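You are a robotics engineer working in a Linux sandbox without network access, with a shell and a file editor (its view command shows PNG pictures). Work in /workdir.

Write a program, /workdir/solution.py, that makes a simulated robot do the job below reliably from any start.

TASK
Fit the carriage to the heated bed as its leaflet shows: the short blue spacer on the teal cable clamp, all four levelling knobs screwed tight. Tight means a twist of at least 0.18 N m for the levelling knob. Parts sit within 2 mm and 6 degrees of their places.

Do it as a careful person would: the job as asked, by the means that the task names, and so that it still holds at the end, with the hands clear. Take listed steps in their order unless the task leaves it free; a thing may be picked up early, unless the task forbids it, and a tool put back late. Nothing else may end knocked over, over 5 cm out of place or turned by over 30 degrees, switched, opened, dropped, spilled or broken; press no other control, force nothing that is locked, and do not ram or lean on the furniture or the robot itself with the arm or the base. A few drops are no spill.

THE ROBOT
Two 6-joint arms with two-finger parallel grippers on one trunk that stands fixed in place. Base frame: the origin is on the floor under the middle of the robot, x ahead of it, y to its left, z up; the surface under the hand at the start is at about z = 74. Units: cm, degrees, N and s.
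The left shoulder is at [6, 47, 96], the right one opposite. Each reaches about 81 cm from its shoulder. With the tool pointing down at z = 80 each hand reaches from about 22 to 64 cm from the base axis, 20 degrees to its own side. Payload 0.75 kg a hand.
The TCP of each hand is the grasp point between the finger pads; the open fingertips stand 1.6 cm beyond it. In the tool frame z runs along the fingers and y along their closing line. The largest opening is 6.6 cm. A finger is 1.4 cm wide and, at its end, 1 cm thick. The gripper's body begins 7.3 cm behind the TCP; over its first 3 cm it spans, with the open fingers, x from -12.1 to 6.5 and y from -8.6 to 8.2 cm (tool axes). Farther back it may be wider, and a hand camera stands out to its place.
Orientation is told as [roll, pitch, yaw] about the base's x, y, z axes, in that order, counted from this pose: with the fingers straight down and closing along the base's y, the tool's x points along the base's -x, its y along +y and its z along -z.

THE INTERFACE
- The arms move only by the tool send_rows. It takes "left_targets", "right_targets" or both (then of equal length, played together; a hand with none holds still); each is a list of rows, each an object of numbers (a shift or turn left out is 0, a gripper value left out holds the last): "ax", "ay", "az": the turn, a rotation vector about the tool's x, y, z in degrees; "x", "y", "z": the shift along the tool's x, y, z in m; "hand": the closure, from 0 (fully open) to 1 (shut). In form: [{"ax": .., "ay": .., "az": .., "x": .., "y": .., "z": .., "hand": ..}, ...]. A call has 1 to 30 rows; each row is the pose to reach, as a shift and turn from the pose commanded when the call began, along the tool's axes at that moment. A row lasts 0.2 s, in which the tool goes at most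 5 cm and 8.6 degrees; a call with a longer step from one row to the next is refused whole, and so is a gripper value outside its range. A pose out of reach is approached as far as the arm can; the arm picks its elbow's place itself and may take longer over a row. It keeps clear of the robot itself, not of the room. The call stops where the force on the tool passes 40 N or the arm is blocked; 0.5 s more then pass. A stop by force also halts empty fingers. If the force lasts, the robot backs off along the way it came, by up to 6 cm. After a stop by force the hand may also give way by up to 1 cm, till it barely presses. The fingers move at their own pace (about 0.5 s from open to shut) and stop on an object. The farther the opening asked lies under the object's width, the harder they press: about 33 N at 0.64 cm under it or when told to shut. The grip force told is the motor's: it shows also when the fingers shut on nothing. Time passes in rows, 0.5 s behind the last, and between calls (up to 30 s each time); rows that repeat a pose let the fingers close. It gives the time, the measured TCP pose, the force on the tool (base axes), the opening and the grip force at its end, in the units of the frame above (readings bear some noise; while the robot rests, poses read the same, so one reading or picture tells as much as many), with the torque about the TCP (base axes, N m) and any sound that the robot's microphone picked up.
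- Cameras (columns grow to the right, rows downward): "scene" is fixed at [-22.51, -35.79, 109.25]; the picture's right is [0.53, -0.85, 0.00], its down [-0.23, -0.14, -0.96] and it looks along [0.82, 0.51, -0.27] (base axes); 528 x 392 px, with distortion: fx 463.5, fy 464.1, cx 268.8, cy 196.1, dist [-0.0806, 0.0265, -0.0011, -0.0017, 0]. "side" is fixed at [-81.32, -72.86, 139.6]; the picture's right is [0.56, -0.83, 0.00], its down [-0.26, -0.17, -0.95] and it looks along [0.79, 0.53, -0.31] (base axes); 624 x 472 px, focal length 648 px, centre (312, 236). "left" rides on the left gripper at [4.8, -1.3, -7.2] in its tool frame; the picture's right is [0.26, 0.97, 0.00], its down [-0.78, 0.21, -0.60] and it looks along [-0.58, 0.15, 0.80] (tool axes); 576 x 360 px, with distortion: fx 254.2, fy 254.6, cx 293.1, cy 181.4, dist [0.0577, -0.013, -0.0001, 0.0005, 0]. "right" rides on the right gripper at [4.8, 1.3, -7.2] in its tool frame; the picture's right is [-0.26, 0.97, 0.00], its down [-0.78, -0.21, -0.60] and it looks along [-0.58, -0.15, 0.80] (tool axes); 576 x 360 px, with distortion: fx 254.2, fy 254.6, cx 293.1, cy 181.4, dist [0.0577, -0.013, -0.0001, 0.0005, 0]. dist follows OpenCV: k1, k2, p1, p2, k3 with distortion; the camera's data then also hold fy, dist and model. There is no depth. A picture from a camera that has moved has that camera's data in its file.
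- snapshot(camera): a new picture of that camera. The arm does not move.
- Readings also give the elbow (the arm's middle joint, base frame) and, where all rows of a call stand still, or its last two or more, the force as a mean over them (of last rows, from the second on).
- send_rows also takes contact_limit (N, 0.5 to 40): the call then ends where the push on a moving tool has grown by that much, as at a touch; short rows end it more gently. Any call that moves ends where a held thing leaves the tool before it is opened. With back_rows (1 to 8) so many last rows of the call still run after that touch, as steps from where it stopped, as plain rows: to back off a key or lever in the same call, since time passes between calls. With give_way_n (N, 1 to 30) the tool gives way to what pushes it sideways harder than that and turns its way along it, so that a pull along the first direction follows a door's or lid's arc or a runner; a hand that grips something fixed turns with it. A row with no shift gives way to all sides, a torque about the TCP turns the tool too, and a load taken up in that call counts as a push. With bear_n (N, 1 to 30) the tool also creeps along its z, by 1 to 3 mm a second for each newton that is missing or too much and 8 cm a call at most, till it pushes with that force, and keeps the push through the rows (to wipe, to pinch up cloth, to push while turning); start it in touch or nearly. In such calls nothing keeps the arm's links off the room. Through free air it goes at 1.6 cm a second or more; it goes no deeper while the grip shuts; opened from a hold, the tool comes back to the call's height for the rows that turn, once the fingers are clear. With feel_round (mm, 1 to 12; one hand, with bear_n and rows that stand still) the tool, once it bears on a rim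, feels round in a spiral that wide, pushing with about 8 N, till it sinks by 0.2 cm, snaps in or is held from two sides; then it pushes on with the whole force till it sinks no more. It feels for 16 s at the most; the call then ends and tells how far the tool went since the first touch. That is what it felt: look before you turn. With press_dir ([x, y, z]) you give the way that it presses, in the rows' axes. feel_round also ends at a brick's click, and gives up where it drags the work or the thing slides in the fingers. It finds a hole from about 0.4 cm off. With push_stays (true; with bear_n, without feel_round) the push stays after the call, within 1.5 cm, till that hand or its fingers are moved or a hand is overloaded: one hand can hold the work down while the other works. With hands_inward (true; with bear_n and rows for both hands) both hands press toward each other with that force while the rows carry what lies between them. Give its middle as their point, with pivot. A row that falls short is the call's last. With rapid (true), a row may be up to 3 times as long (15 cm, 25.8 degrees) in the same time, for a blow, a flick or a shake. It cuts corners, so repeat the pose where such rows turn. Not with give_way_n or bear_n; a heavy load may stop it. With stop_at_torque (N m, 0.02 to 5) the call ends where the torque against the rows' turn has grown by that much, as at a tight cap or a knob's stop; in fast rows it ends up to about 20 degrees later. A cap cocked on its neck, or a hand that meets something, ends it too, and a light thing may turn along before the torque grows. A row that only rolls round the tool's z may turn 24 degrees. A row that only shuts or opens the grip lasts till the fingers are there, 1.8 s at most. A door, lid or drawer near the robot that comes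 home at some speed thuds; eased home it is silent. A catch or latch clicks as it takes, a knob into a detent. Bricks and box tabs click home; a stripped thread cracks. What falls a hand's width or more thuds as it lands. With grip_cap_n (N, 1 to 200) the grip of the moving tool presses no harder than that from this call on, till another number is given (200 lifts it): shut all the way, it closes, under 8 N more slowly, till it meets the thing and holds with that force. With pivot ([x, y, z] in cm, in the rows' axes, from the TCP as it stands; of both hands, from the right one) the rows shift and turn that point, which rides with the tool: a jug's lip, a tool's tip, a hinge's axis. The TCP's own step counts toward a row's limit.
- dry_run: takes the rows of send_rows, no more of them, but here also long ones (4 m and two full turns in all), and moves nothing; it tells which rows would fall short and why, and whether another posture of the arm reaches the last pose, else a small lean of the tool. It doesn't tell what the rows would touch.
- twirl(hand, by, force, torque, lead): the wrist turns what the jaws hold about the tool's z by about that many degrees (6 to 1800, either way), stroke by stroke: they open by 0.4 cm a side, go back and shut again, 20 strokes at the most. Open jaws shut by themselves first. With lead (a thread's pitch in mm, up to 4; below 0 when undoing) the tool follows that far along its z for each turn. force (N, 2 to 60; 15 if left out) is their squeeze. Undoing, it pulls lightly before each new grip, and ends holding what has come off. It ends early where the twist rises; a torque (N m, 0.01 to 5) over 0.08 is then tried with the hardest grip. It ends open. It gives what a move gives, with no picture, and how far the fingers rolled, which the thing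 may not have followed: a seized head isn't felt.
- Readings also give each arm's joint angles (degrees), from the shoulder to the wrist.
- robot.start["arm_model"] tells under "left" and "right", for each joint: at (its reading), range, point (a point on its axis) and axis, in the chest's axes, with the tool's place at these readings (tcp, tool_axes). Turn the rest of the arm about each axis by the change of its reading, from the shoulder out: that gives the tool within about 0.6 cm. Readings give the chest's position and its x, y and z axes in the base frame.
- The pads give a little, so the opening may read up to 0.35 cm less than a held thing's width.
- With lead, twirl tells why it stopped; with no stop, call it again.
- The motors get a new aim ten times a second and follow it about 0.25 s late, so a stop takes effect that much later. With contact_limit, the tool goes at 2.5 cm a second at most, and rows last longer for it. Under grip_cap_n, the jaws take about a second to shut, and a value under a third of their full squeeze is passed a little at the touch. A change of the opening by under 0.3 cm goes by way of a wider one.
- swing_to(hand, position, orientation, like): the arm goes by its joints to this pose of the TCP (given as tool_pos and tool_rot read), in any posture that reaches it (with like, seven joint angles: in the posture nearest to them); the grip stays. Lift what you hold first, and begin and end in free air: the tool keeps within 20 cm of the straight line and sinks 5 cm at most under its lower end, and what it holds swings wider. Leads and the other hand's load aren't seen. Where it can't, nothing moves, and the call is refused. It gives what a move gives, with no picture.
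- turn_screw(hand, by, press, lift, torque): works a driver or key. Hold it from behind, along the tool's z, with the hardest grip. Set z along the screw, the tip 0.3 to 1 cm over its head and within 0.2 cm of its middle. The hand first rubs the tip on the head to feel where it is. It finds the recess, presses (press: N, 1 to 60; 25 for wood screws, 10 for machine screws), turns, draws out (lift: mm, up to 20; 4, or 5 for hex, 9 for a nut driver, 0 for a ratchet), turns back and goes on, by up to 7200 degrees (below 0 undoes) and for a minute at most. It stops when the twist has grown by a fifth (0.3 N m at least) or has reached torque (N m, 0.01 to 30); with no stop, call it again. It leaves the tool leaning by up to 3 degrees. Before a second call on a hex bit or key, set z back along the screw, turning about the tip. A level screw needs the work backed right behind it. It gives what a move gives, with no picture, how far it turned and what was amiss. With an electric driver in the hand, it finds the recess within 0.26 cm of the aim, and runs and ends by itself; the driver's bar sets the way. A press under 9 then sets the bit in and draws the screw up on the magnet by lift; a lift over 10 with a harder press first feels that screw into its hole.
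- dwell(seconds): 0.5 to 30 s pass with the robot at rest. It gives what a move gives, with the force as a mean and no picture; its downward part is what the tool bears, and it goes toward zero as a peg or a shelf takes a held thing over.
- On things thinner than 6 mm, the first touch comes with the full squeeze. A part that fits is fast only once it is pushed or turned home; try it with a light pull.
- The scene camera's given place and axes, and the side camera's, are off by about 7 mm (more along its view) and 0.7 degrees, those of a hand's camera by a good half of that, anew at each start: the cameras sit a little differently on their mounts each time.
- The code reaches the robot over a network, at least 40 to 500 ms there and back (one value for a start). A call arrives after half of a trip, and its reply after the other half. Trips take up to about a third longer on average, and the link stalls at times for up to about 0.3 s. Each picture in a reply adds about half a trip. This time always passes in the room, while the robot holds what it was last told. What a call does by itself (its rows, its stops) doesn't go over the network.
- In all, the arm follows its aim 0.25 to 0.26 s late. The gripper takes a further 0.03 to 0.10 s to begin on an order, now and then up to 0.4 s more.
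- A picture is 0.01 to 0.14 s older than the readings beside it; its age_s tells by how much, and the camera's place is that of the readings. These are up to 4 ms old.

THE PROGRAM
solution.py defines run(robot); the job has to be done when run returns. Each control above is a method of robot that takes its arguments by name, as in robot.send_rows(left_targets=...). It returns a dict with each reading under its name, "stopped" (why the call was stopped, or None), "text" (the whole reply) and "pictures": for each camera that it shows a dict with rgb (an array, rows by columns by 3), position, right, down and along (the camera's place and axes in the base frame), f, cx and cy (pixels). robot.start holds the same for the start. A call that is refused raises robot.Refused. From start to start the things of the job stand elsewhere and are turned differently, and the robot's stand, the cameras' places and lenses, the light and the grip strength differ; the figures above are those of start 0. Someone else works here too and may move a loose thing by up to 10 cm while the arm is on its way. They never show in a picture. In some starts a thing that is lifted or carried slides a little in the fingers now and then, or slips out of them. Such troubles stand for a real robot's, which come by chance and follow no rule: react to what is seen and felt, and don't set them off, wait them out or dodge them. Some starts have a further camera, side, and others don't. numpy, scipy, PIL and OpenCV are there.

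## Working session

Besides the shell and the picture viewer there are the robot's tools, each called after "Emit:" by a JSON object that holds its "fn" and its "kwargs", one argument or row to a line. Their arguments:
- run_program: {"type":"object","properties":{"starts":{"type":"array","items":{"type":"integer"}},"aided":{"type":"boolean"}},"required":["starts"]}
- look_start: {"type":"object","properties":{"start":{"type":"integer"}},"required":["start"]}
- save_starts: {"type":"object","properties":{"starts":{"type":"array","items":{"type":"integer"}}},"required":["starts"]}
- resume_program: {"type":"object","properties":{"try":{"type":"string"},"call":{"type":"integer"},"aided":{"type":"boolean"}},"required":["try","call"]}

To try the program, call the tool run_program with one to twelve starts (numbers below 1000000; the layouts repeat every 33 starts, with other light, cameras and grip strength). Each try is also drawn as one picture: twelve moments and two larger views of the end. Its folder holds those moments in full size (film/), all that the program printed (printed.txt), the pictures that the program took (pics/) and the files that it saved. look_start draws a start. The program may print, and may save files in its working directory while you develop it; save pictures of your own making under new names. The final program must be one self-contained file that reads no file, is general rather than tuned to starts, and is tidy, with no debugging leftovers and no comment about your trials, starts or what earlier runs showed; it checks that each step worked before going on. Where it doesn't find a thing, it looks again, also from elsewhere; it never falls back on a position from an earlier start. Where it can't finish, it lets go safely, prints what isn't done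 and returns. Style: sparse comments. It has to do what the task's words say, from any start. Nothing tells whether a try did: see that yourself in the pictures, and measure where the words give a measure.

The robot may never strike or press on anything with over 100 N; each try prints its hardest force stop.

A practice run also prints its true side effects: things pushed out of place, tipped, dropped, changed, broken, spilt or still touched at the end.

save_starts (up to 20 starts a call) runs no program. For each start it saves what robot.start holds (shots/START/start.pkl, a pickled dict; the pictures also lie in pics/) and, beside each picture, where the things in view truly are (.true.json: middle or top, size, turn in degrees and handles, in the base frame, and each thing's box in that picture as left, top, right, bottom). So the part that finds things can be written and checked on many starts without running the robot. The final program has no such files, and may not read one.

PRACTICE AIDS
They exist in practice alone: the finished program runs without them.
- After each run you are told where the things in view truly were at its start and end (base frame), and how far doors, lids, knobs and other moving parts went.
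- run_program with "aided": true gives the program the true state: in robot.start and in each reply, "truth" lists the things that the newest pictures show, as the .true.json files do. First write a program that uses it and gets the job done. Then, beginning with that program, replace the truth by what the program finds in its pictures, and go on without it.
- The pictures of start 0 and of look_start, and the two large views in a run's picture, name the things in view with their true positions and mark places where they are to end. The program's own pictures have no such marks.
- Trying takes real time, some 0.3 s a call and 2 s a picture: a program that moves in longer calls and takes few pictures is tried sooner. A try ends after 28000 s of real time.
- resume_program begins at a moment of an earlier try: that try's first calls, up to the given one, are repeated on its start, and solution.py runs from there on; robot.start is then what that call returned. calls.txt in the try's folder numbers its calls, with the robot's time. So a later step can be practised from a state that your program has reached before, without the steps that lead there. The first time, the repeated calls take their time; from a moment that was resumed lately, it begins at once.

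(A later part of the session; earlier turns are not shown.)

```bash
cd /workdir; ls; ls src dev; wc -l src/*.py; cat src/i_run.py; cat dev/build.py
```

```text
dev
pics
runs
shots
solution.py
src
start0
tmp
dev:
ana.py
build.py
common.py
drops.py
ed.py
exp1.py
exp10.py
exp2.py
exp3.py
exp4.py
exp5.py
exp6.py
exp7.py
exp8.py
exp9.py
exp_seek.py
fits.py
lib0.py
log.py
main.py
mont.py
n.sh
note.py
reg.py
replay.py
rerun.py
resume.json
s.sh
sol.py
sum.py

src:
a_geom.py
b_view.py
c_models.py
c_parts.py
d_arm.py
e_rig.py
f_room.py
g_job.py
h_job.py
i_run.py
  106 src/a_geom.py
  191 src/b_view.py
  134 src/c_models.py
  259 src/c_parts.py
  299 src/d_arm.py
  147 src/e_rig.py
   88 src/f_room.py
  264 src/g_job.py
  497 src/h_job.py
   16 src/i_run.py
 2001 total


def run(robot):
    job = Job(robot)
    try:
        job.calibrate()
        job.survey(LOOKOUTS)
        job.work()
    except Trouble as trouble:
        print(f"Stopped: {trouble}.")
    try:
        job.withdraw()
    except Trouble as trouble:
        print(f"The hands may not be clear: {trouble}.")
    left = ", ".join(kind.name for kind in job.to_do())
    print(f"Not done: {left}." if left else "The carriage is fitted and all four knobs are tight.")
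import sys,glob,os,re
os.chdir('/workdir')
final='--final' in sys.argv
text=''.join(open(f).read() for f in sorted(glob.glob('src/*.py')))
open('dev/sol.py','w').write(text+'\n\n'+open('dev/note.py').read())
if final:
    text=''.join(l for l in text.splitlines(True) if not l.rstrip().endswith('#D'))
else:
    for f in ['dev/note.py']+sys.argv[1:]:
        text+='\n\n'+open(f).read()
open('solution.py','w').write(text)
compile(text,'solution.py','exec'); print(len(text.split('\n')),'lines')
```

```bash
cd /workdir; cat src/a_geom.py src/b_view.py src/c_models.py
```

```text
"""Fit the carriage to the heated bed: spacers, carriage, levelling knobs.

Lengths are in cm. Poses are 4x4 matrices; a twist is a shift followed by a
rotation vector in radians. The heated bed is the yardstick: each picture of it
refines both its place and the joint errors of the arm that took the picture.
"""
import copy

import cv2
import numpy as np
from scipy.spatial.transform import Rotation

DEG = np.pi / 180
UP = np.array([0.0, 0.0, 1.0])
TOOL_DOWN = np.diag([-1.0, 1.0, -1.0])


# ---------------------------------------------------------------- geometry

def norm(v):
    return np.linalg.norm(v, axis=-1)


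def unit(v):
    v = np.asarray(v, float)
    return v / np.maximum(norm(v), 1e-9)[..., None]


def wrap(angle, period=360.0):
    return (angle + period / 2) % period - period / 2


def heading(v):
    return np.arctan2(v[1], v[0]) / DEG


def level(angle):
    return np.array([np.cos(angle * DEG), np.sin(angle * DEG), 0.0])


def turn(axis, degrees):
    return Rotation.from_rotvec(unit(axis) * degrees * DEG).as_matrix()


def swing(a, b):
    """The smallest rotation that takes direction a to direction b."""
    return turn(np.cross(a, b), between(a, b))


def between(a, b):
    return np.arctan2(norm(np.cross(a, b)), np.dot(a, b)) / DEG


def pose(position=(0, 0, 0), rotation=None):
    T = np.eye(4)
    T[:3, 3] = position
    if rotation is not None:
        u, _, v = np.linalg.svd(rotation)
        T[:3, :3] = u @ v
    return T


def upright(position, yaw):
    """A tool pose with the fingers down; the hand's camera faces along `yaw`."""
    return pose(position, turn(UP, yaw) @ TOOL_DOWN)


def inverse(T):
    return np.linalg.inv(T)


def carry(T, points):
    return np.asarray(points, float) @ T[:3, :3].T + T[:3, 3]


def shifted(T, shift):
    return pose(shift) @ T


def from_twist(x):
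    return pose(x[:3], Rotation.from_rotvec(x[3:]).as_matrix())


def to_twist(T):
    return np.r_[T[:3, 3], Rotation.from_matrix(T[:3, :3]).as_rotvec()]


def difference(goal, now):
    """Shift and turn from one pose to another, in base axes."""
    spin = Rotation.from_matrix(goal[:3, :3] @ now[:3, :3].T).as_rotvec()
    return np.r_[goal[:3, 3] - now[:3, 3], spin]


def spread(shift, degrees):
    """Covariance of a twist from its standard deviations."""
    return np.diag(np.r_[np.ones(3) * shift, np.ones(3) * degrees * DEG] ** 2)


def ramp(x, low, high):
    return np.clip((x - low) / (high - low), 0, 1)


def grid(*axes):
    return np.stack(np.meshgrid(*axes, indexing="ij"), -1).reshape(-1, len(axes))


# ---------------------------------------------------------------- pictures

def sample(image, uv):
    flat = np.clip(uv.reshape(-1, 2), -1e4, 1e4).astype(np.float32)
    grid = np.r_[flat, np.zeros((512 - len(flat) % 512, 2), np.float32)].reshape(-1, 512, 2)
    out = cv2.remap(image, grid, None, cv2.INTER_LINEAR, borderMode=cv2.BORDER_REPLICATE)
    depth = image.shape[2:]
    return out.reshape((-1,) + depth)[:len(flat)].reshape(uv.shape[:-1] + depth)


def shares(rgb):
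    return np.moveaxis(rgb / (rgb.sum(-1, keepdims=True) + 30), -1, 0)


class View:
    """One picture. Points are given in the camera's own frame."""

    def __init__(self, picture, gains=1.0):
        self.rgb = (picture["rgb"] * np.float32(gains)).astype(np.float32)
        self.focal = np.array([picture["f"], picture.get("fy", picture["f"])])
        self.centre = np.array([picture["cx"], picture["cy"]])
        self.dist = np.array(picture.get("dist", np.zeros(5)), float)
        self.uncover()

    @property
    def smooth(self):
        return cv2.GaussianBlur(self.rgb, (0, 0), 0.9)

    def uncover(self):
        self.free = np.zeros(self.rgb.shape[:2], np.float32)
        self.free[3:-3, 3:-3] = 1

    def project(self, points):
        xy = np.clip(points[..., :2] / np.maximum(points[..., 2:], 0.1), -1.6, 1.6)
        x, y = xy[..., 0], xy[..., 1]
        k1, k2, p1, p2, k3 = self.dist
        r = x * x + y * y
        g = 1 + r * (k1 + r * (k2 + r * k3))
        u = x * g + 2 * p1 * x * y + p2 * (r + 2 * x * x)
        v = y * g + 2 * p2 * x * y + p1 * (r + 2 * y * y)
        return np.stack([u, v], -1) * self.focal + self.centre

    def rays(self, uv):
        flat = ((np.reshape(uv, (-1, 2)) - self.centre) / self.focal)[:, None]
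        xy = cv2.undistortPoints(flat, np.eye(3), self.dist)[:, 0]
        return np.c_[xy, np.ones(len(xy))]

    def on_level(self, uv, height):
        """Base-frame points where the pixels' rays meet a level plane."""
        rays = self.rays(uv) @ self.camera[:3, :3].T
        eye = self.camera[:3, 3]
        return eye + rays * ((height - eye[2]) / np.minimum(rays[:, 2], -1e-3))[:, None]

    def pixels(self, points):
        return self.project(carry(inverse(self.camera), points))

    def sees(self, uv):
        return sample(self.free, uv) > 0.99

    def hide(self, T, hulls):
        self.free = self.free.copy()
        for points in hulls:
            hull = cv2.convexHull(self.project(carry(T, points)).round().astype(np.int32))
            cv2.fillConvexPoly(self.free, hull, 0)
            cv2.polylines(self.free, [hull], True, 0, 6)


PATTERN_CELLS = grid(*[np.arange(-15, 15.1, 0.5)] * 2, [0])


def matches(view, layers, patterns, around, yaws, within=36):
    """The level poses at which the patterns best match the picture's layers."""
    xs, ys = (c + np.arange(-36, 36, 0.5) for c in around[:2])
    uv = view.pixels(grid(xs, ys, [around[2]]))
    ground = (sample(np.float32(layers), uv) * view.sees(uv)[:, None]).reshape(len(xs), len(ys), -1)
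    found = []
    for yaw in yaws:
        spin = cv2.getRotationMatrix2D((30, 30), yaw, 1)
        kernels = [cv2.warpAffine(np.float32(p).reshape(61, 61), spin, (61, 61)) for p in patterns]
        score = sum(cv2.filter2D(ground[..., k], -1, kernel, borderType=0) for k, kernel in enumerate(kernels))
        score[np.maximum.outer(np.abs(xs - around[0]), np.abs(ys - around[1])) > within] = -np.inf
        i, j = np.unravel_index(score.argmax(), score.shape)
        found.append((score[i, j], pose((xs[i], ys[j], around[2]), turn(UP, yaw))))
    scores = np.array([score for score, _ in found])
    peaks = (scores >= np.roll(scores, 1)) & (scores >= np.roll(scores, -1))
    return [found[k][1] for k in np.argsort(-scores) if peaks[k] or scores[k] >= np.sort(scores)[-2]][:4]


class Edges:
    """Sample points on a thing's edges: place, direction and the way out."""

    def __init__(self, points, along, out, test):
        self.points = np.asarray(points, float)
        self.along = np.broadcast_to(np.asarray(along, float), self.points.shape)
        self.out = np.broadcast_to(np.asarray(out, float), self.points.shape)
        self.test = test

    def only(self, keep):
        return Edges(self.points[keep], self.along[keep], self.out[keep], self.test)

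    def drawn(self, view, T):
        uv = view.project(carry(T, self.points))
        tangent = unit(view.project(carry(T, self.points + 0.01 * self.along)) - uv)
        normal = tangent[:, ::-1] * [1, -1]
        out = view.project(carry(T, self.points + 0.01 * self.out)) - uv
        return uv, normal * np.where((out * normal).sum(1) < 0, -1, 1)[:, None]

    def measure(self, view, T, reach):
        """Points in view, the pixels found for them, their normals and which were found."""
        uv, normal = self.drawn(view, T)
        seen = view.sees(uv)
        uv, normal = uv[seen], normal[seen]
        steps = np.arange(-reach - 3, reach + 3.01, 0.5)
        line = uv[:, None] + steps[:, None] * normal[:, None]
        across = (normal[:, ::-1] * [1, -1])[:, None]
        colour = sum(sample(view.rgb, line + s * across) for s in (-1, 0, 1)) / 3
        slope = norm(colour[:, 7:-5] - colour[:, 5:-7])
        score = slope * self.test(colour[:, 1:-11], colour[:, 11:-1])
        score[:, 1:-1] *= (slope[:, 1:-1] >= slope[:, 2:]) & (slope[:, 1:-1] >= slope[:, :-2])
        score *= np.exp(-0.7 * (steps[6:-6] / reach) ** 2)
        i, k = np.arange(len(uv)), score[:, 1:-1].argmax(1) + 1
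        a, b, c = slope[i, k - 1], slope[i, k], slope[i, k + 1]
        offset = steps[k + 6] + 0.25 * np.clip((a - c) / np.minimum(a - 2 * b + c, -1e-6), -1, 1)
        found = uv + offset[:, None] * normal
        return self.points[seen], found, normal, (score[i, k] > 2.5) & view.sees(found)


def segment(a, b, out, test, step):
    a, b = np.array(a, float), np.array(b, float)
    count = max(2, int(norm(b - a) / step))
    share = (np.arange(count)[:, None] + 1) / (count + 1)
    return Edges(a + share * (b - a), unit(b - a), out, test)


def circle(centre, radius, test, count, inward=False):
    a = (np.arange(count) + 0.5) * 2 * np.pi / count
    out = np.c_[np.cos(a), np.sin(a), 0 * a]
    return Edges(centre + radius * out, np.cross(UP, out), -out if inward else out, test)


def rectangle(x0, x1, y0, y1, z, test, step):
    corners = np.array([[x0, y0, z], [x1, y0, z], [x1, y1, z], [x0, y1, z]], float)
    return joined([segment(a, b, np.cross(unit(b - a), UP), test, step)
                   for a, b in zip(corners, np.roll(corners, -1, 0))])


def joined(edges):
    fields = [np.concatenate([getattr(e, f) for e in edges]) for f in ("points", "along", "out")]
    return Edges(*fields, edges[0].test)


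def facing(edges, eye):
    return ((eye - edges.points) * edges.out).sum(1) > 0


def outline(edges, eye, depth):
    """Top edges of a slab, moved to its foot where the side shows."""
    drop = np.outer(facing(edges, eye) * depth, UP)
    return Edges(edges.points - drop, edges.along, edges.out, edges.test)


class Fit:
    """Pose of a thing in a view, fitted to the edges of its model.

    `frame` is the working frame's pose for the camera; `model(eye, reach)` lists the
    edges to be seen from `eye`; `doubt` is the covariance of the guess, as a twist in
    the thing's frame; `reaches` are the search ranges of the rounds, in pixels.
    """

    def __init__(self, view, frame, model, guess, doubt, reaches, shift=(0, 0, 0)):
        prior = np.linalg.inv(doubt)
        self.twist = np.r_[shift, 0.0, 0.0, 0.0]
        for reach in reaches:
            T = frame @ guess @ from_twist(self.twist)
            marks = [edges.measure(view, T, reach) for edges in model(inverse(T)[:3, 3], reach)]
            points, found, normal, good = (np.concatenate(field) for field in zip(*marks))
            self.marks = points, found, normal, good  #D
            nudged = [frame @ guess @ from_twist(self.twist + d) for d in 1e-4 * np.eye(6)]
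            now, *moved = [(view.project(carry(U, points)) * normal).sum(1) for U in [T] + nudged]
            slope, error = (np.array(moved) - now).T / 1e-4, (found * normal).sum(1) - now
            for _ in range(4):
                soft = 0.25 * reach
                weight = good / (1 + (error / soft) ** 2) / max(1.0, soft) ** 2
                total = prior + slope.T @ (slope * weight[:, None])
                step = np.linalg.solve(total, slope.T @ (weight * error) - prior @ self.twist)
                self.twist, error = self.twist + step, error - slope @ step
        self.pose = guess @ from_twist(self.twist)
        self.doubt = np.linalg.inv(total)
        self.hits = int((good & (np.abs(error) < 1.0)).sum())
        self.strays, self.count = int(good.sum()) - self.hits, len(error)
        self.share, self.merit = self.hits / max(15, self.count), self.hits - self.strays
# ---------------------------------------------------------------- the fingers

TIP, TIP_X = 1.6, 0.39


def darker(inside, outside):
    return ramp(outside.sum(-1) - inside.sum(-1), 15, 60)


def unlike(inside, outside):
    return ramp(norm(outside - inside), 8, 25)


def finger_edges(gap):
    edges = []
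    for side in (-1, 1):
        front, back = (np.array([TIP_X + x, side * gap / 2, TIP]) for x in (0.53, -0.53))
        edges += [segment(front, back, (0, -side, 0.3), unlike, 0.17),
                  segment(front, front + (0.59, side * 1.34, -3), (1, 0, 1), unlike, 0.25),
                  segment(back, back + (-0.8, side * 0.15, -3), (-1, -side, 0), unlike, 0.25)]
    return joined(edges)


def finger_hulls(gap):
    point = [(x, 0, TIP) for x in (-0.14, 0.92)] + [(x, y, -3.9) for x in (-1.7, 2.0) for y in (0, 2.5)]
    root = [(x, y, z) for x, z in ((2.45, -3.4), (-2.2, -3.4), (2.9, -6.0), (-2.2, -7.0)) for y in (0.0, 2.6)]
    return [(np.array(part) + (0, gap / 2, 0)) * (1, side, 1) for part in (point, root) for side in (-1, 1)]


def nominal_mount(sign):
    axes = [[0.256 * sign, 0.9665, 0], [-0.776, 0.2055 * sign, -0.5965], [-0.5765, 0.153 * sign, 0.8025]]
    return pose((4.8, -1.3 * sign, -7.2), np.transpose(axes))


# ---------------------------------------------------------------- the heated bed

PLATE_HALF = 9.01
SCREWS = np.array([[6, 7.2, 0], [6, -7.2, 0], [-6, -7.2, 0], [-6, 7.2, 0]])
SCREW_TOP, CLAMP_TOP, SPACER_TOP, DECK = 2.85, 0.6, 1.8, 2.2
TRACE_PITCH = 0.7231


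def plate_test(inside, outside):
    (ri, gi, bi), (ro, go, bo) = shares(inside), shares(outside)
    plain = ramp(np.abs(ri - gi), 0.14, 0.1) * ramp(np.abs(ro - go), 0.1, 0.06)
    board = ramp(ro - bo, 0.04, 0.06) * ramp(outside.sum(-1) / (inside.sum(-1) + 30), 1.15, 1.4)
    return plain * np.maximum(ramp((ro - bo) - (ri - bi), 0.015, 0.045), board)


def patch_test(inside, outside):
    (ri, _, bi), (ro, _, bo) = shares(inside), shares(outside)
    return ramp((ri - bi) - (ro - bo), 0.04, 0.1) * ramp(ro - bo, 0.15, 0.08)


def clamp_test(inside, outside):
    (ri, gi, _), (ro, go, _) = shares(inside), shares(outside)
    return ramp(gi - ri, 0.04, 0.09) * np.maximum(ramp(go - ro, 0.1, 0.05), darker(outside, inside))


def plug_test(inside, outside):
    (ri, gi, bi), (ro, go, bo) = shares(inside), shares(outside)
    yellow = ramp(gi - bi, 0.12, 0.2) * ramp(ri - gi, 0.16, 0.1) * ramp(ri - gi, -0.05, -0.02)
    return yellow * np.maximum(ramp(np.minimum(ro, go) - bo, 0.18, 0.12), darker(outside, inside))


class Traces(Edges):
    """The heater's bright tracks, measured by the phase of their pattern."""

    def measure(self, view, T, reach):
        phase = np.linspace(-2 * np.pi, 2 * np.pi, 24, endpoint=False) + np.pi / 12
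        step = self.out[:, None] * (phase * TRACE_PITCH / (2 * np.pi))[:, None]
        line = view.project(carry(T, self.points[:, None] + step))
        seen = view.sees(line).all(1) & (norm(line[:, 0] - line[:, -1]) > 13)
        points, out = self.points[seen], self.out[seen]
        strip = points[:, None] + step[seen]
        grey = sum(sample(view.rgb, view.project(carry(T, strip + s * self.along[seen][:, None]))).mean(-1)
                   for s in (-0.2, -0.1, 0, 0.1, 0.2)) / 5
        basis = np.c_[np.cos(phase), np.sin(phase), phase ** 0, phase, phase ** 2]
        terms = grey @ np.linalg.pinv(basis).T
        size, rest = np.hypot(terms[:, 0], terms[:, 1]), (grey - terms @ basis.T).std(1)
        shift = np.arctan2(terms[:, 1], terms[:, 0]) * TRACE_PITCH / (2 * np.pi)
        found = view.project(carry(T, points + out * shift[:, None]))
        normal = self.only(seen).drawn(view, T)[1]
        return points, found, normal, (size > 1.5) & (size > 1.8 * rest) & (size < 30)


def unhidden(edges, eye, covers):
    """Drops points whose line of sight passes through (height, test) covers."""
    keep = np.ones(len(edges.points), bool)
    for height, covered in covers:
        rise = (height - edges.points[:, 2:]) / np.maximum(eye[2] - edges.points[:, 2:], 0.1)
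        keep &= ~(covered((edges.points + rise * (eye - edges.points))[:, :2]) & (rise[:, 0] > 0.01))
    return type(edges)(edges.points[keep], edges.along[keep], edges.out[keep], edges.test)


def box_cover(x0, x1, y0, y1):
    return lambda p: (p[:, 0] > x0) & (p[:, 0] < x1) & (p[:, 1] > y0) & (p[:, 1] < y1)


def disc_cover(centre, radius):
    return lambda p: norm(p - centre[:2]) < radius


def bed_model(covers=()):
    plate = rectangle(-PLATE_HALF, PLATE_HALF, -PLATE_HALF, PLATE_HALF, 0, plate_test, 0.35)
    blocks = [rectangle(-0.9, 0.9, -1.2, 1.2, 0.02, patch_test, 0.25),
              rectangle(4.8, 9.8, 6.01, 8.39, CLAMP_TOP, clamp_test, 0.25),
              rectangle(8.2, 9.75, 6.3, 8.1, 1.42, plug_test, 0.25)]
    blocks[1] = blocks[1].only(blocks[1].points[:, 0] < 8)
    grid = np.array([[x, -7.62 + k * TRACE_PITCH, 0] for k in range(1, 21) for x in np.arange(-6.4, 7.3, 0.8)])
    grid = grid[(np.abs(grid[:, 0]) > 1.3) | (np.abs(grid[:, 1]) > 2.1)]
    traces = Traces(grid, (1, 0, 0), (0, 1, 0), None)
    clamp = [(z, box_cover(4.5, 10.1, 5.7, 8.7)) for z in (0.2, CLAMP_TOP)]
    covers = list(covers) + [(1.4, box_cover(8, 10, 6.1, 8.3))]

    def model(eye, reach):
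        sharp = ((eye - plate.points) * plate.out).sum(1) < (0.25 if reach < 5 else 5) * eye[2]
        low = [outline(plate.only(sharp), eye, 0.1)] + [traces] * (reach < 3)
        return [unhidden(e, eye, covers + clamp) for e in low] + [unhidden(e, eye, covers) for e in blocks]

    return model


def bed_guesses(view, around, yaw, within):
    """Likely poses of the bed: a grey square with a teal clamp in one corner."""
    red, green, blue = shares(view.smooth)
    layers = np.dstack([ramp(red - blue, 0.075, 0.045) * 2 - 1, ramp(green - red, 0.04, 0.09)])
    x, y, _ = PATTERN_CELLS.T
    size = np.maximum(np.abs(x), np.abs(y))
    square = np.where(size < 9, np.where(size > 7.5, 1, 0.1), -1.0 * (size < 10.5))
    clamp = 12.0 * ((np.abs(x - 6.8) < 2.5) & (np.abs(y - 7.2) < 1.5))
    return matches(view, layers, (square, clamp), around, yaw + np.arange(-88, 92, 4), within)
```

```bash
cd /workdir; cat src/c_parts.py
```

```text
# ---------------------------------------------------------------- the parts

def block(T, x, y, top, rounding=0.0):
    """An obstacle: all that lies under a rounded rectangle in frame T."""
    return inverse(T @ pose((np.mean(x), np.mean(y), top))), np.array([np.ptp(x), np.ptp(y)]) / 2, rounding


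def leaned(lean):
    """The tool's axes on an upright part; a positive lean lowers the camera's side."""
    return TOOL_DOWN @ turn((0, 1, 0), -lean)


def lean_of(held):
    return np.arctan2(-held[0, 2], -held[2, 2]) / DEG


class Spacer:
    """A round part. Its frame sits at its middle, with z along its bore."""

    PLAY = spread([0.25, 0.04, 0.25], [1, 5, 1])  # between the pads
    SPINS = range(0, 360, 15)
    LEANS = (0, 10, -10, 18, -18, 26, -26, 32, -32, 38, -40, 44, 50, -50, 58, -58, 66, 122, -122, 130, -130)

    def __init__(self, name, radius, height, seat, hue, hue_width):
        self.name, self.radius, self.height, self.seat = name, radius, height, seat
        self.hue, self.hue_width = hue, hue_width
        self.width, self.opening = 2 * radius, 2 * radius + 1.6
        self.hulls = [np.concatenate([circle(s * height / 2 * UP, radius, None, 12).points for s in (-1, 1)])]

    def rise(self, axis):
        """Height of the middle above the lowest point."""
        return self.height / 2 * abs(axis[2]) + self.radius * norm(axis[:2])

    def blocks(self, T):
        radius = self.radius + 0.3 * norm(T[:2, 2])
        return [block(pose(T[:3, 3]), (0, 0), (0, 0), self.rise(T[:3, 2]), radius)]

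    def grip(self, lean, slant):
        """Where the part's middle is to lie in the tool's frame."""
        depth = (self.height / 2 - 0.27 - 0.65 * np.sin(slant * DEG)) / np.cos(slant * DEG)
        return np.array([TIP_X, 0, TIP - min(depth, 0.6)])

    def settled(self, T):
        """The pose as it must be at rest, with a level y axis."""
        axis = T[:3, 2] * np.sign(T[2, 2])
        slope = 0 if axis[2] > 0.85 else 90 if axis[2] < 0.3 else between(axis, UP)
        return pose(T[:3, 3], turn(UP, heading(axis) * (slope > 0)) @ turn((0, 1, 0), slope))

    def squared(self, held):
        """The pose in the tool's frame as the pads square it."""
        return pose(held[:3, 3], leaned(wrap(lean_of(held), 180)).T)

    def postures(self):
        return [np.eye(3)] + [turn(UP, a) @ turn((0, 1, 0), 90) for a in range(0, 180, 30)]

    def tint(self, rgb):
        hsv = cv2.cvtColor(np.float32(rgb).reshape(-1, 1, 3), cv2.COLOR_RGB2HSV) if rgb.size else rgb
        hue, saturation, value = np.moveaxis(hsv.reshape(rgb.shape), -1, 0)
        near = ramp(np.abs(wrap(hue - self.hue)), self.hue_width + 3, self.hue_width)
        return near * ramp(saturation, 0.42, 0.52) * ramp(value, 25, 45)

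    def spots(self, view, locate):
        """Places of the patches with this part's colour and about its size; `locate` maps pixels to places."""
        mask = np.uint8(self.tint(view.smooth) * view.free > 0.5)
        _, _, stats, centres = cv2.connectedComponentsWithStats(mask)
        if len(centres) < 2:
            return []
        points = locate(centres[1:])
        depth = carry(inverse(view.camera), points)[:, 2]
        size = stats[1:, 4] * (depth / view.focal[0]) ** 2 / (self.radius * (2 * self.radius + self.height))
        return list(points[(size > 0.4) & (size < 2.4) & (stats[1:, 4] > 12)])

    def outer_test(self, inside, outside):
        return self.tint(inside) * (1 - self.tint(outside))

    def face_test(self, inside, outside):
        return self.tint(inside) * np.maximum(1 - self.tint(outside), darker(outside, inside))

    def bore_test(self, inside, outside):
        return self.tint(inside) * darker(outside, inside)

    def model(self, eye, reach):
        top = np.copysign(self.height / 2, eye[2])
        rim, foot = (circle(z * UP, self.radius, self.outer_test, 36) for z in (top, -top))
        edges = [rim.only(facing(rim, eye) != (abs(eye[2]) > abs(top))), foot.only(facing(foot, eye))]
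        if abs(eye[2]) > 0.5 * norm(eye) and reach < 5:
            edges.append(circle(top * UP, 0.26, self.bore_test, 16, inward=True))
        aside = np.arccos(min(1, self.radius / max(norm(eye[:2]), 1e-6))) / DEG
        outs = [level(heading(eye) + s * aside) for s in (-1, 1) if aside > 65]
        return edges + [segment(self.radius * o + top * UP, self.radius * o - top * UP, o, self.outer_test, 0.2)
                        for o in outs]

    def fit(self, view, frame, guess, doubt):
        return Fit(view, frame, self.model, guess, doubt, (12, 8, 5, 3, 2, 2))


class Knob(Spacer):
    TEETH = 14

    def grip(self, lean, slant):
        return super().grip(lean, slant) * (lean != 0, 1, 1) + (0, 0, 0.1)

    def settled(self, T):
        slope = between(T[:3, 2], UP)
        slope *= slope > 6
        return pose(T[:3, 3], turn(UP, heading(T[:3, 2]) * (slope > 0)) @ turn((0, 1, 0), slope))

    def postures(self):
        return [np.eye(3)] + [turn(level(a), 28) for a in range(0, 360, 90)]

    def teeth(self, radius, phase):
        angles = (np.arange(self.TEETH)[:, None] + phase + (-0.09, 0.09)).ravel() * 360 / self.TEETH
        out = np.array([level(a) for a in angles])
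        return Edges(radius * out + self.height / 2 * UP, np.cross(UP, out), out, self.face_test)

    def flanks(self):
        sides = np.tile([-1, 1], self.TEETH)
        out = np.array([level(a) for a in (np.arange(2 * self.TEETH) // 2 + 0.25 * sides) * 360 / self.TEETH])
        ahead = np.cross(UP, out) * sides[:, None]
        return Edges(1.9 * out + self.height / 2 * UP, out - 0.7 * ahead, ahead + 0.7 * out, self.face_test)

    def model(self, eye, reach):
        top = self.height / 2
        ring = circle(top * UP, 0.41, self.outer_test, 20, inward=True)
        if reach > 3:
            rim, foot = (circle(z * UP, r, self.outer_test, 42) for z, r in ((top, 1.9), (top - 1.1, 1.95)))
            return [rim.only(~facing(rim, eye)), foot.only(facing(foot, eye)), ring]
        return [self.teeth(2.0, 0), self.teeth(1.8, 0.5), self.flanks(), ring]

    def fit(self, view, frame, guess, doubt):
        rough = Fit(view, frame, self.model, guess, doubt, (18, 12, 8, 5, 4))
        doubt = 4 * rough.doubt * np.outer(*[np.arange(6) < 5] * 2) + spread(0.1, [2, 2, 5])
        spins = [pose(rotation=turn(UP, k * 120 / self.TEETH)) for k in range(3)]
        return max((Fit(view, frame, self.model, rough.pose @ spin, doubt, (3, 2, 2)) for spin in spins),
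                   key=lambda fit: fit.share)


ARM_HALF, SPINE_HALF = 1.1, 2.5
BLOCK = np.array([2.15, 1.38, 0.9])


def metal_test(inside, outside):
    (ri, _, bi), (ro, _, bo) = shares(inside), shares(outside)
    plain = ramp(np.abs(ri - bi), 0.075, 0.05) * ramp(inside.sum(-1), 150, 220)
    return plain * np.maximum(ramp((ro - bo) - (ri - bi), 0.015, 0.04), darker(outside, inside))


def side_test(inside, outside):
    return ramp(inside.sum(-1), 100, 160)


def block_test(inside, outside):
    return darker(inside, outside) * ramp(inside.sum(-1), 380, 300)


def carriage_cover(margin):
    def covered(p):
        x, y = np.abs(p.T)
        arm = np.hypot(x - 6, np.maximum(y - 7.2, 0)) < ARM_HALF + margin
        return arm | ((x < 6) & (y < SPINE_HALF + margin))
    return covered


def block_covers(middle):
    return [(middle + z * BLOCK[2], box_cover(-2.45, 2.45, -1.65, 1.65)) for z in (-0.4, 0.2, 1)]


def carriage_model(middle, drop=0.0):
    """The carriage's edges, with the middle of its belt block at the given height.

    A side that shows has two edges; wide searches expect the one `drop` below the top.
    """
    lines, deck = [], (middle - BLOCK[2]) * UP
    for screw in SCREWS:
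        flip = np.sign(screw)
        lines += [segment(flip * a + deck, flip * b + deck, flip * out, metal_test, 0.35) for a, b, out in (
            ((6 + ARM_HALF, 0, 0), (6 + ARM_HALF, 7.2, 0), (1, 0, 0)),
            ((6 - ARM_HALF, SPINE_HALF + 0.5, 0), (6 - ARM_HALF, 7.2, 0), (-1, 0, 0)),
            ((0, SPINE_HALF, 0), (5.5 - ARM_HALF, SPINE_HALF, 0), (0, 1, 0)))]
        end = circle(screw + deck, ARM_HALF, metal_test, 20)
        lines.append(end.only(end.out[:, 1] * flip[1] > 0))
    plate = joined(lines)
    top = rectangle(-BLOCK[0], BLOCK[0], -BLOCK[1], BLOCK[1], middle + BLOCK[2], block_test, 0.3)

    def model(eye, reach):
        edges = [outline(plate, eye, drop)]
        if reach <= 3:
            near = plate.only(facing(plate, eye))
            edges = [outline(plate, eye, DECK - SPACER_TOP), Edges(near.points, near.along, near.out, side_test)]
        return [unhidden(e, eye, block_covers(middle)) for e in edges] + [top.only(~facing(top, eye))]

    return model


def assembled_model():
    deck = [(z, carriage_cover(0.25)) for z in (SPACER_TOP, DECK)]
    bed, carriage = bed_model(deck + block_covers(DECK + BLOCK[2])), carriage_model(DECK + BLOCK[2])
    return lambda eye, reach: bed(eye, reach) + carriage(eye, reach)


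class Carriage:
    """Held by its belt block, where its frame sits; x runs along the spine."""

    PLAY = spread([0.06, 0.25, 0.25], [4, 1, 1])
    SPINS, LEANS = (90, 270), (-34, -28, -20, -10, 0, 10, 20, 28, 35)
    SLABS = [((-7.1, -4.9), (-8.3, 8.3)), ((4.9, 7.1), (-8.3, 8.3)), ((-5.5, 5.5), (-SPINE_HALF, SPINE_HALF))]
    name, width, opening, height = "carriage", 2 * BLOCK[0], 6.2, 2 * BLOCK[2]
    grip = Spacer.grip

    def __init__(self):
        self.models = [carriage_model(0, drop) for drop in (0, DECK - SPACER_TOP)]
        faces = np.array([SPACER_TOP - DECK, 0]) - BLOCK[2]
        self.hulls = [grid(x, np.linspace(*y, 12), faces) for x, y in self.SLABS]
        self.hulls.append(grid(*np.outer(BLOCK, (-1, 1))))

    def blocks(self, T):
        slabs = [block(T, x, y, -BLOCK[2]) for x, y in self.SLABS]
        return slabs + [block(T, *np.outer(BLOCK[:2], (-1, 1)), BLOCK[2])]

    def settled(self, T):
        return T

    squared = settled

    def fit(self, view, frame, guess, doubt):
        fits = [Fit(view, frame, model, guess, doubt, (18, 12, 8, 5, 3, 2, 2)) for model in self.models]
        return max(fits, key=lambda fit: fit.hits)

    def guesses(self, view, around):
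        """Likely poses: a bright H with a dark block in its middle."""
        red, _, blue = shares(view.smooth)
        light = np.log(view.smooth.mean(2) + 20)
        layers = np.dstack([ramp(red - blue, 0.075, 0.045), light - np.median(light[view.free > 0])])
        x, y = np.abs(PATTERN_CELLS[:, :2].T)
        metal, halo = carriage_cover(0)(PATTERN_CELLS[:, :2]), carriage_cover(1.5)(PATTERN_CELLS[:, :2])
        dark = (x < BLOCK[0]) & (y < BLOCK[1])
        shape = metal / metal.sum() - (halo & ~metal) / (halo & ~metal).sum()
        bright = shape + (metal & ~dark) / (metal & ~dark).sum() * 0.5 - dark / dark.sum() * 0.5
        return matches(view, layers, (shape, bright), around, range(0, 180, 6))


TALL = Spacer("tall spacer", 0.775, 1.8, 0, 20.5, 5.5)
SHORT = Spacer("short spacer", 0.775, 1.2, CLAMP_TOP, 210, 15)
KNOB = Knob("levelling knob", 2.0, 1.5, DECK, 2, 10)
CARRIAGE = Carriage()
BARE, ASSEMBLED = bed_model(), assembled_model()
COUNTS = {TALL: 3, SHORT: 1, CARRIAGE: 1, KNOB: 4}


class Thing:
    def __init__(self, kind, T):
        self.kind, self.pose = kind, T
        self.range = 99  # how far off the picture was that gave the pose
        self.tight = kind is not KNOB
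        self.tries = 0

    @property
    def place(self):
        return self.pose[:3, 3]
```

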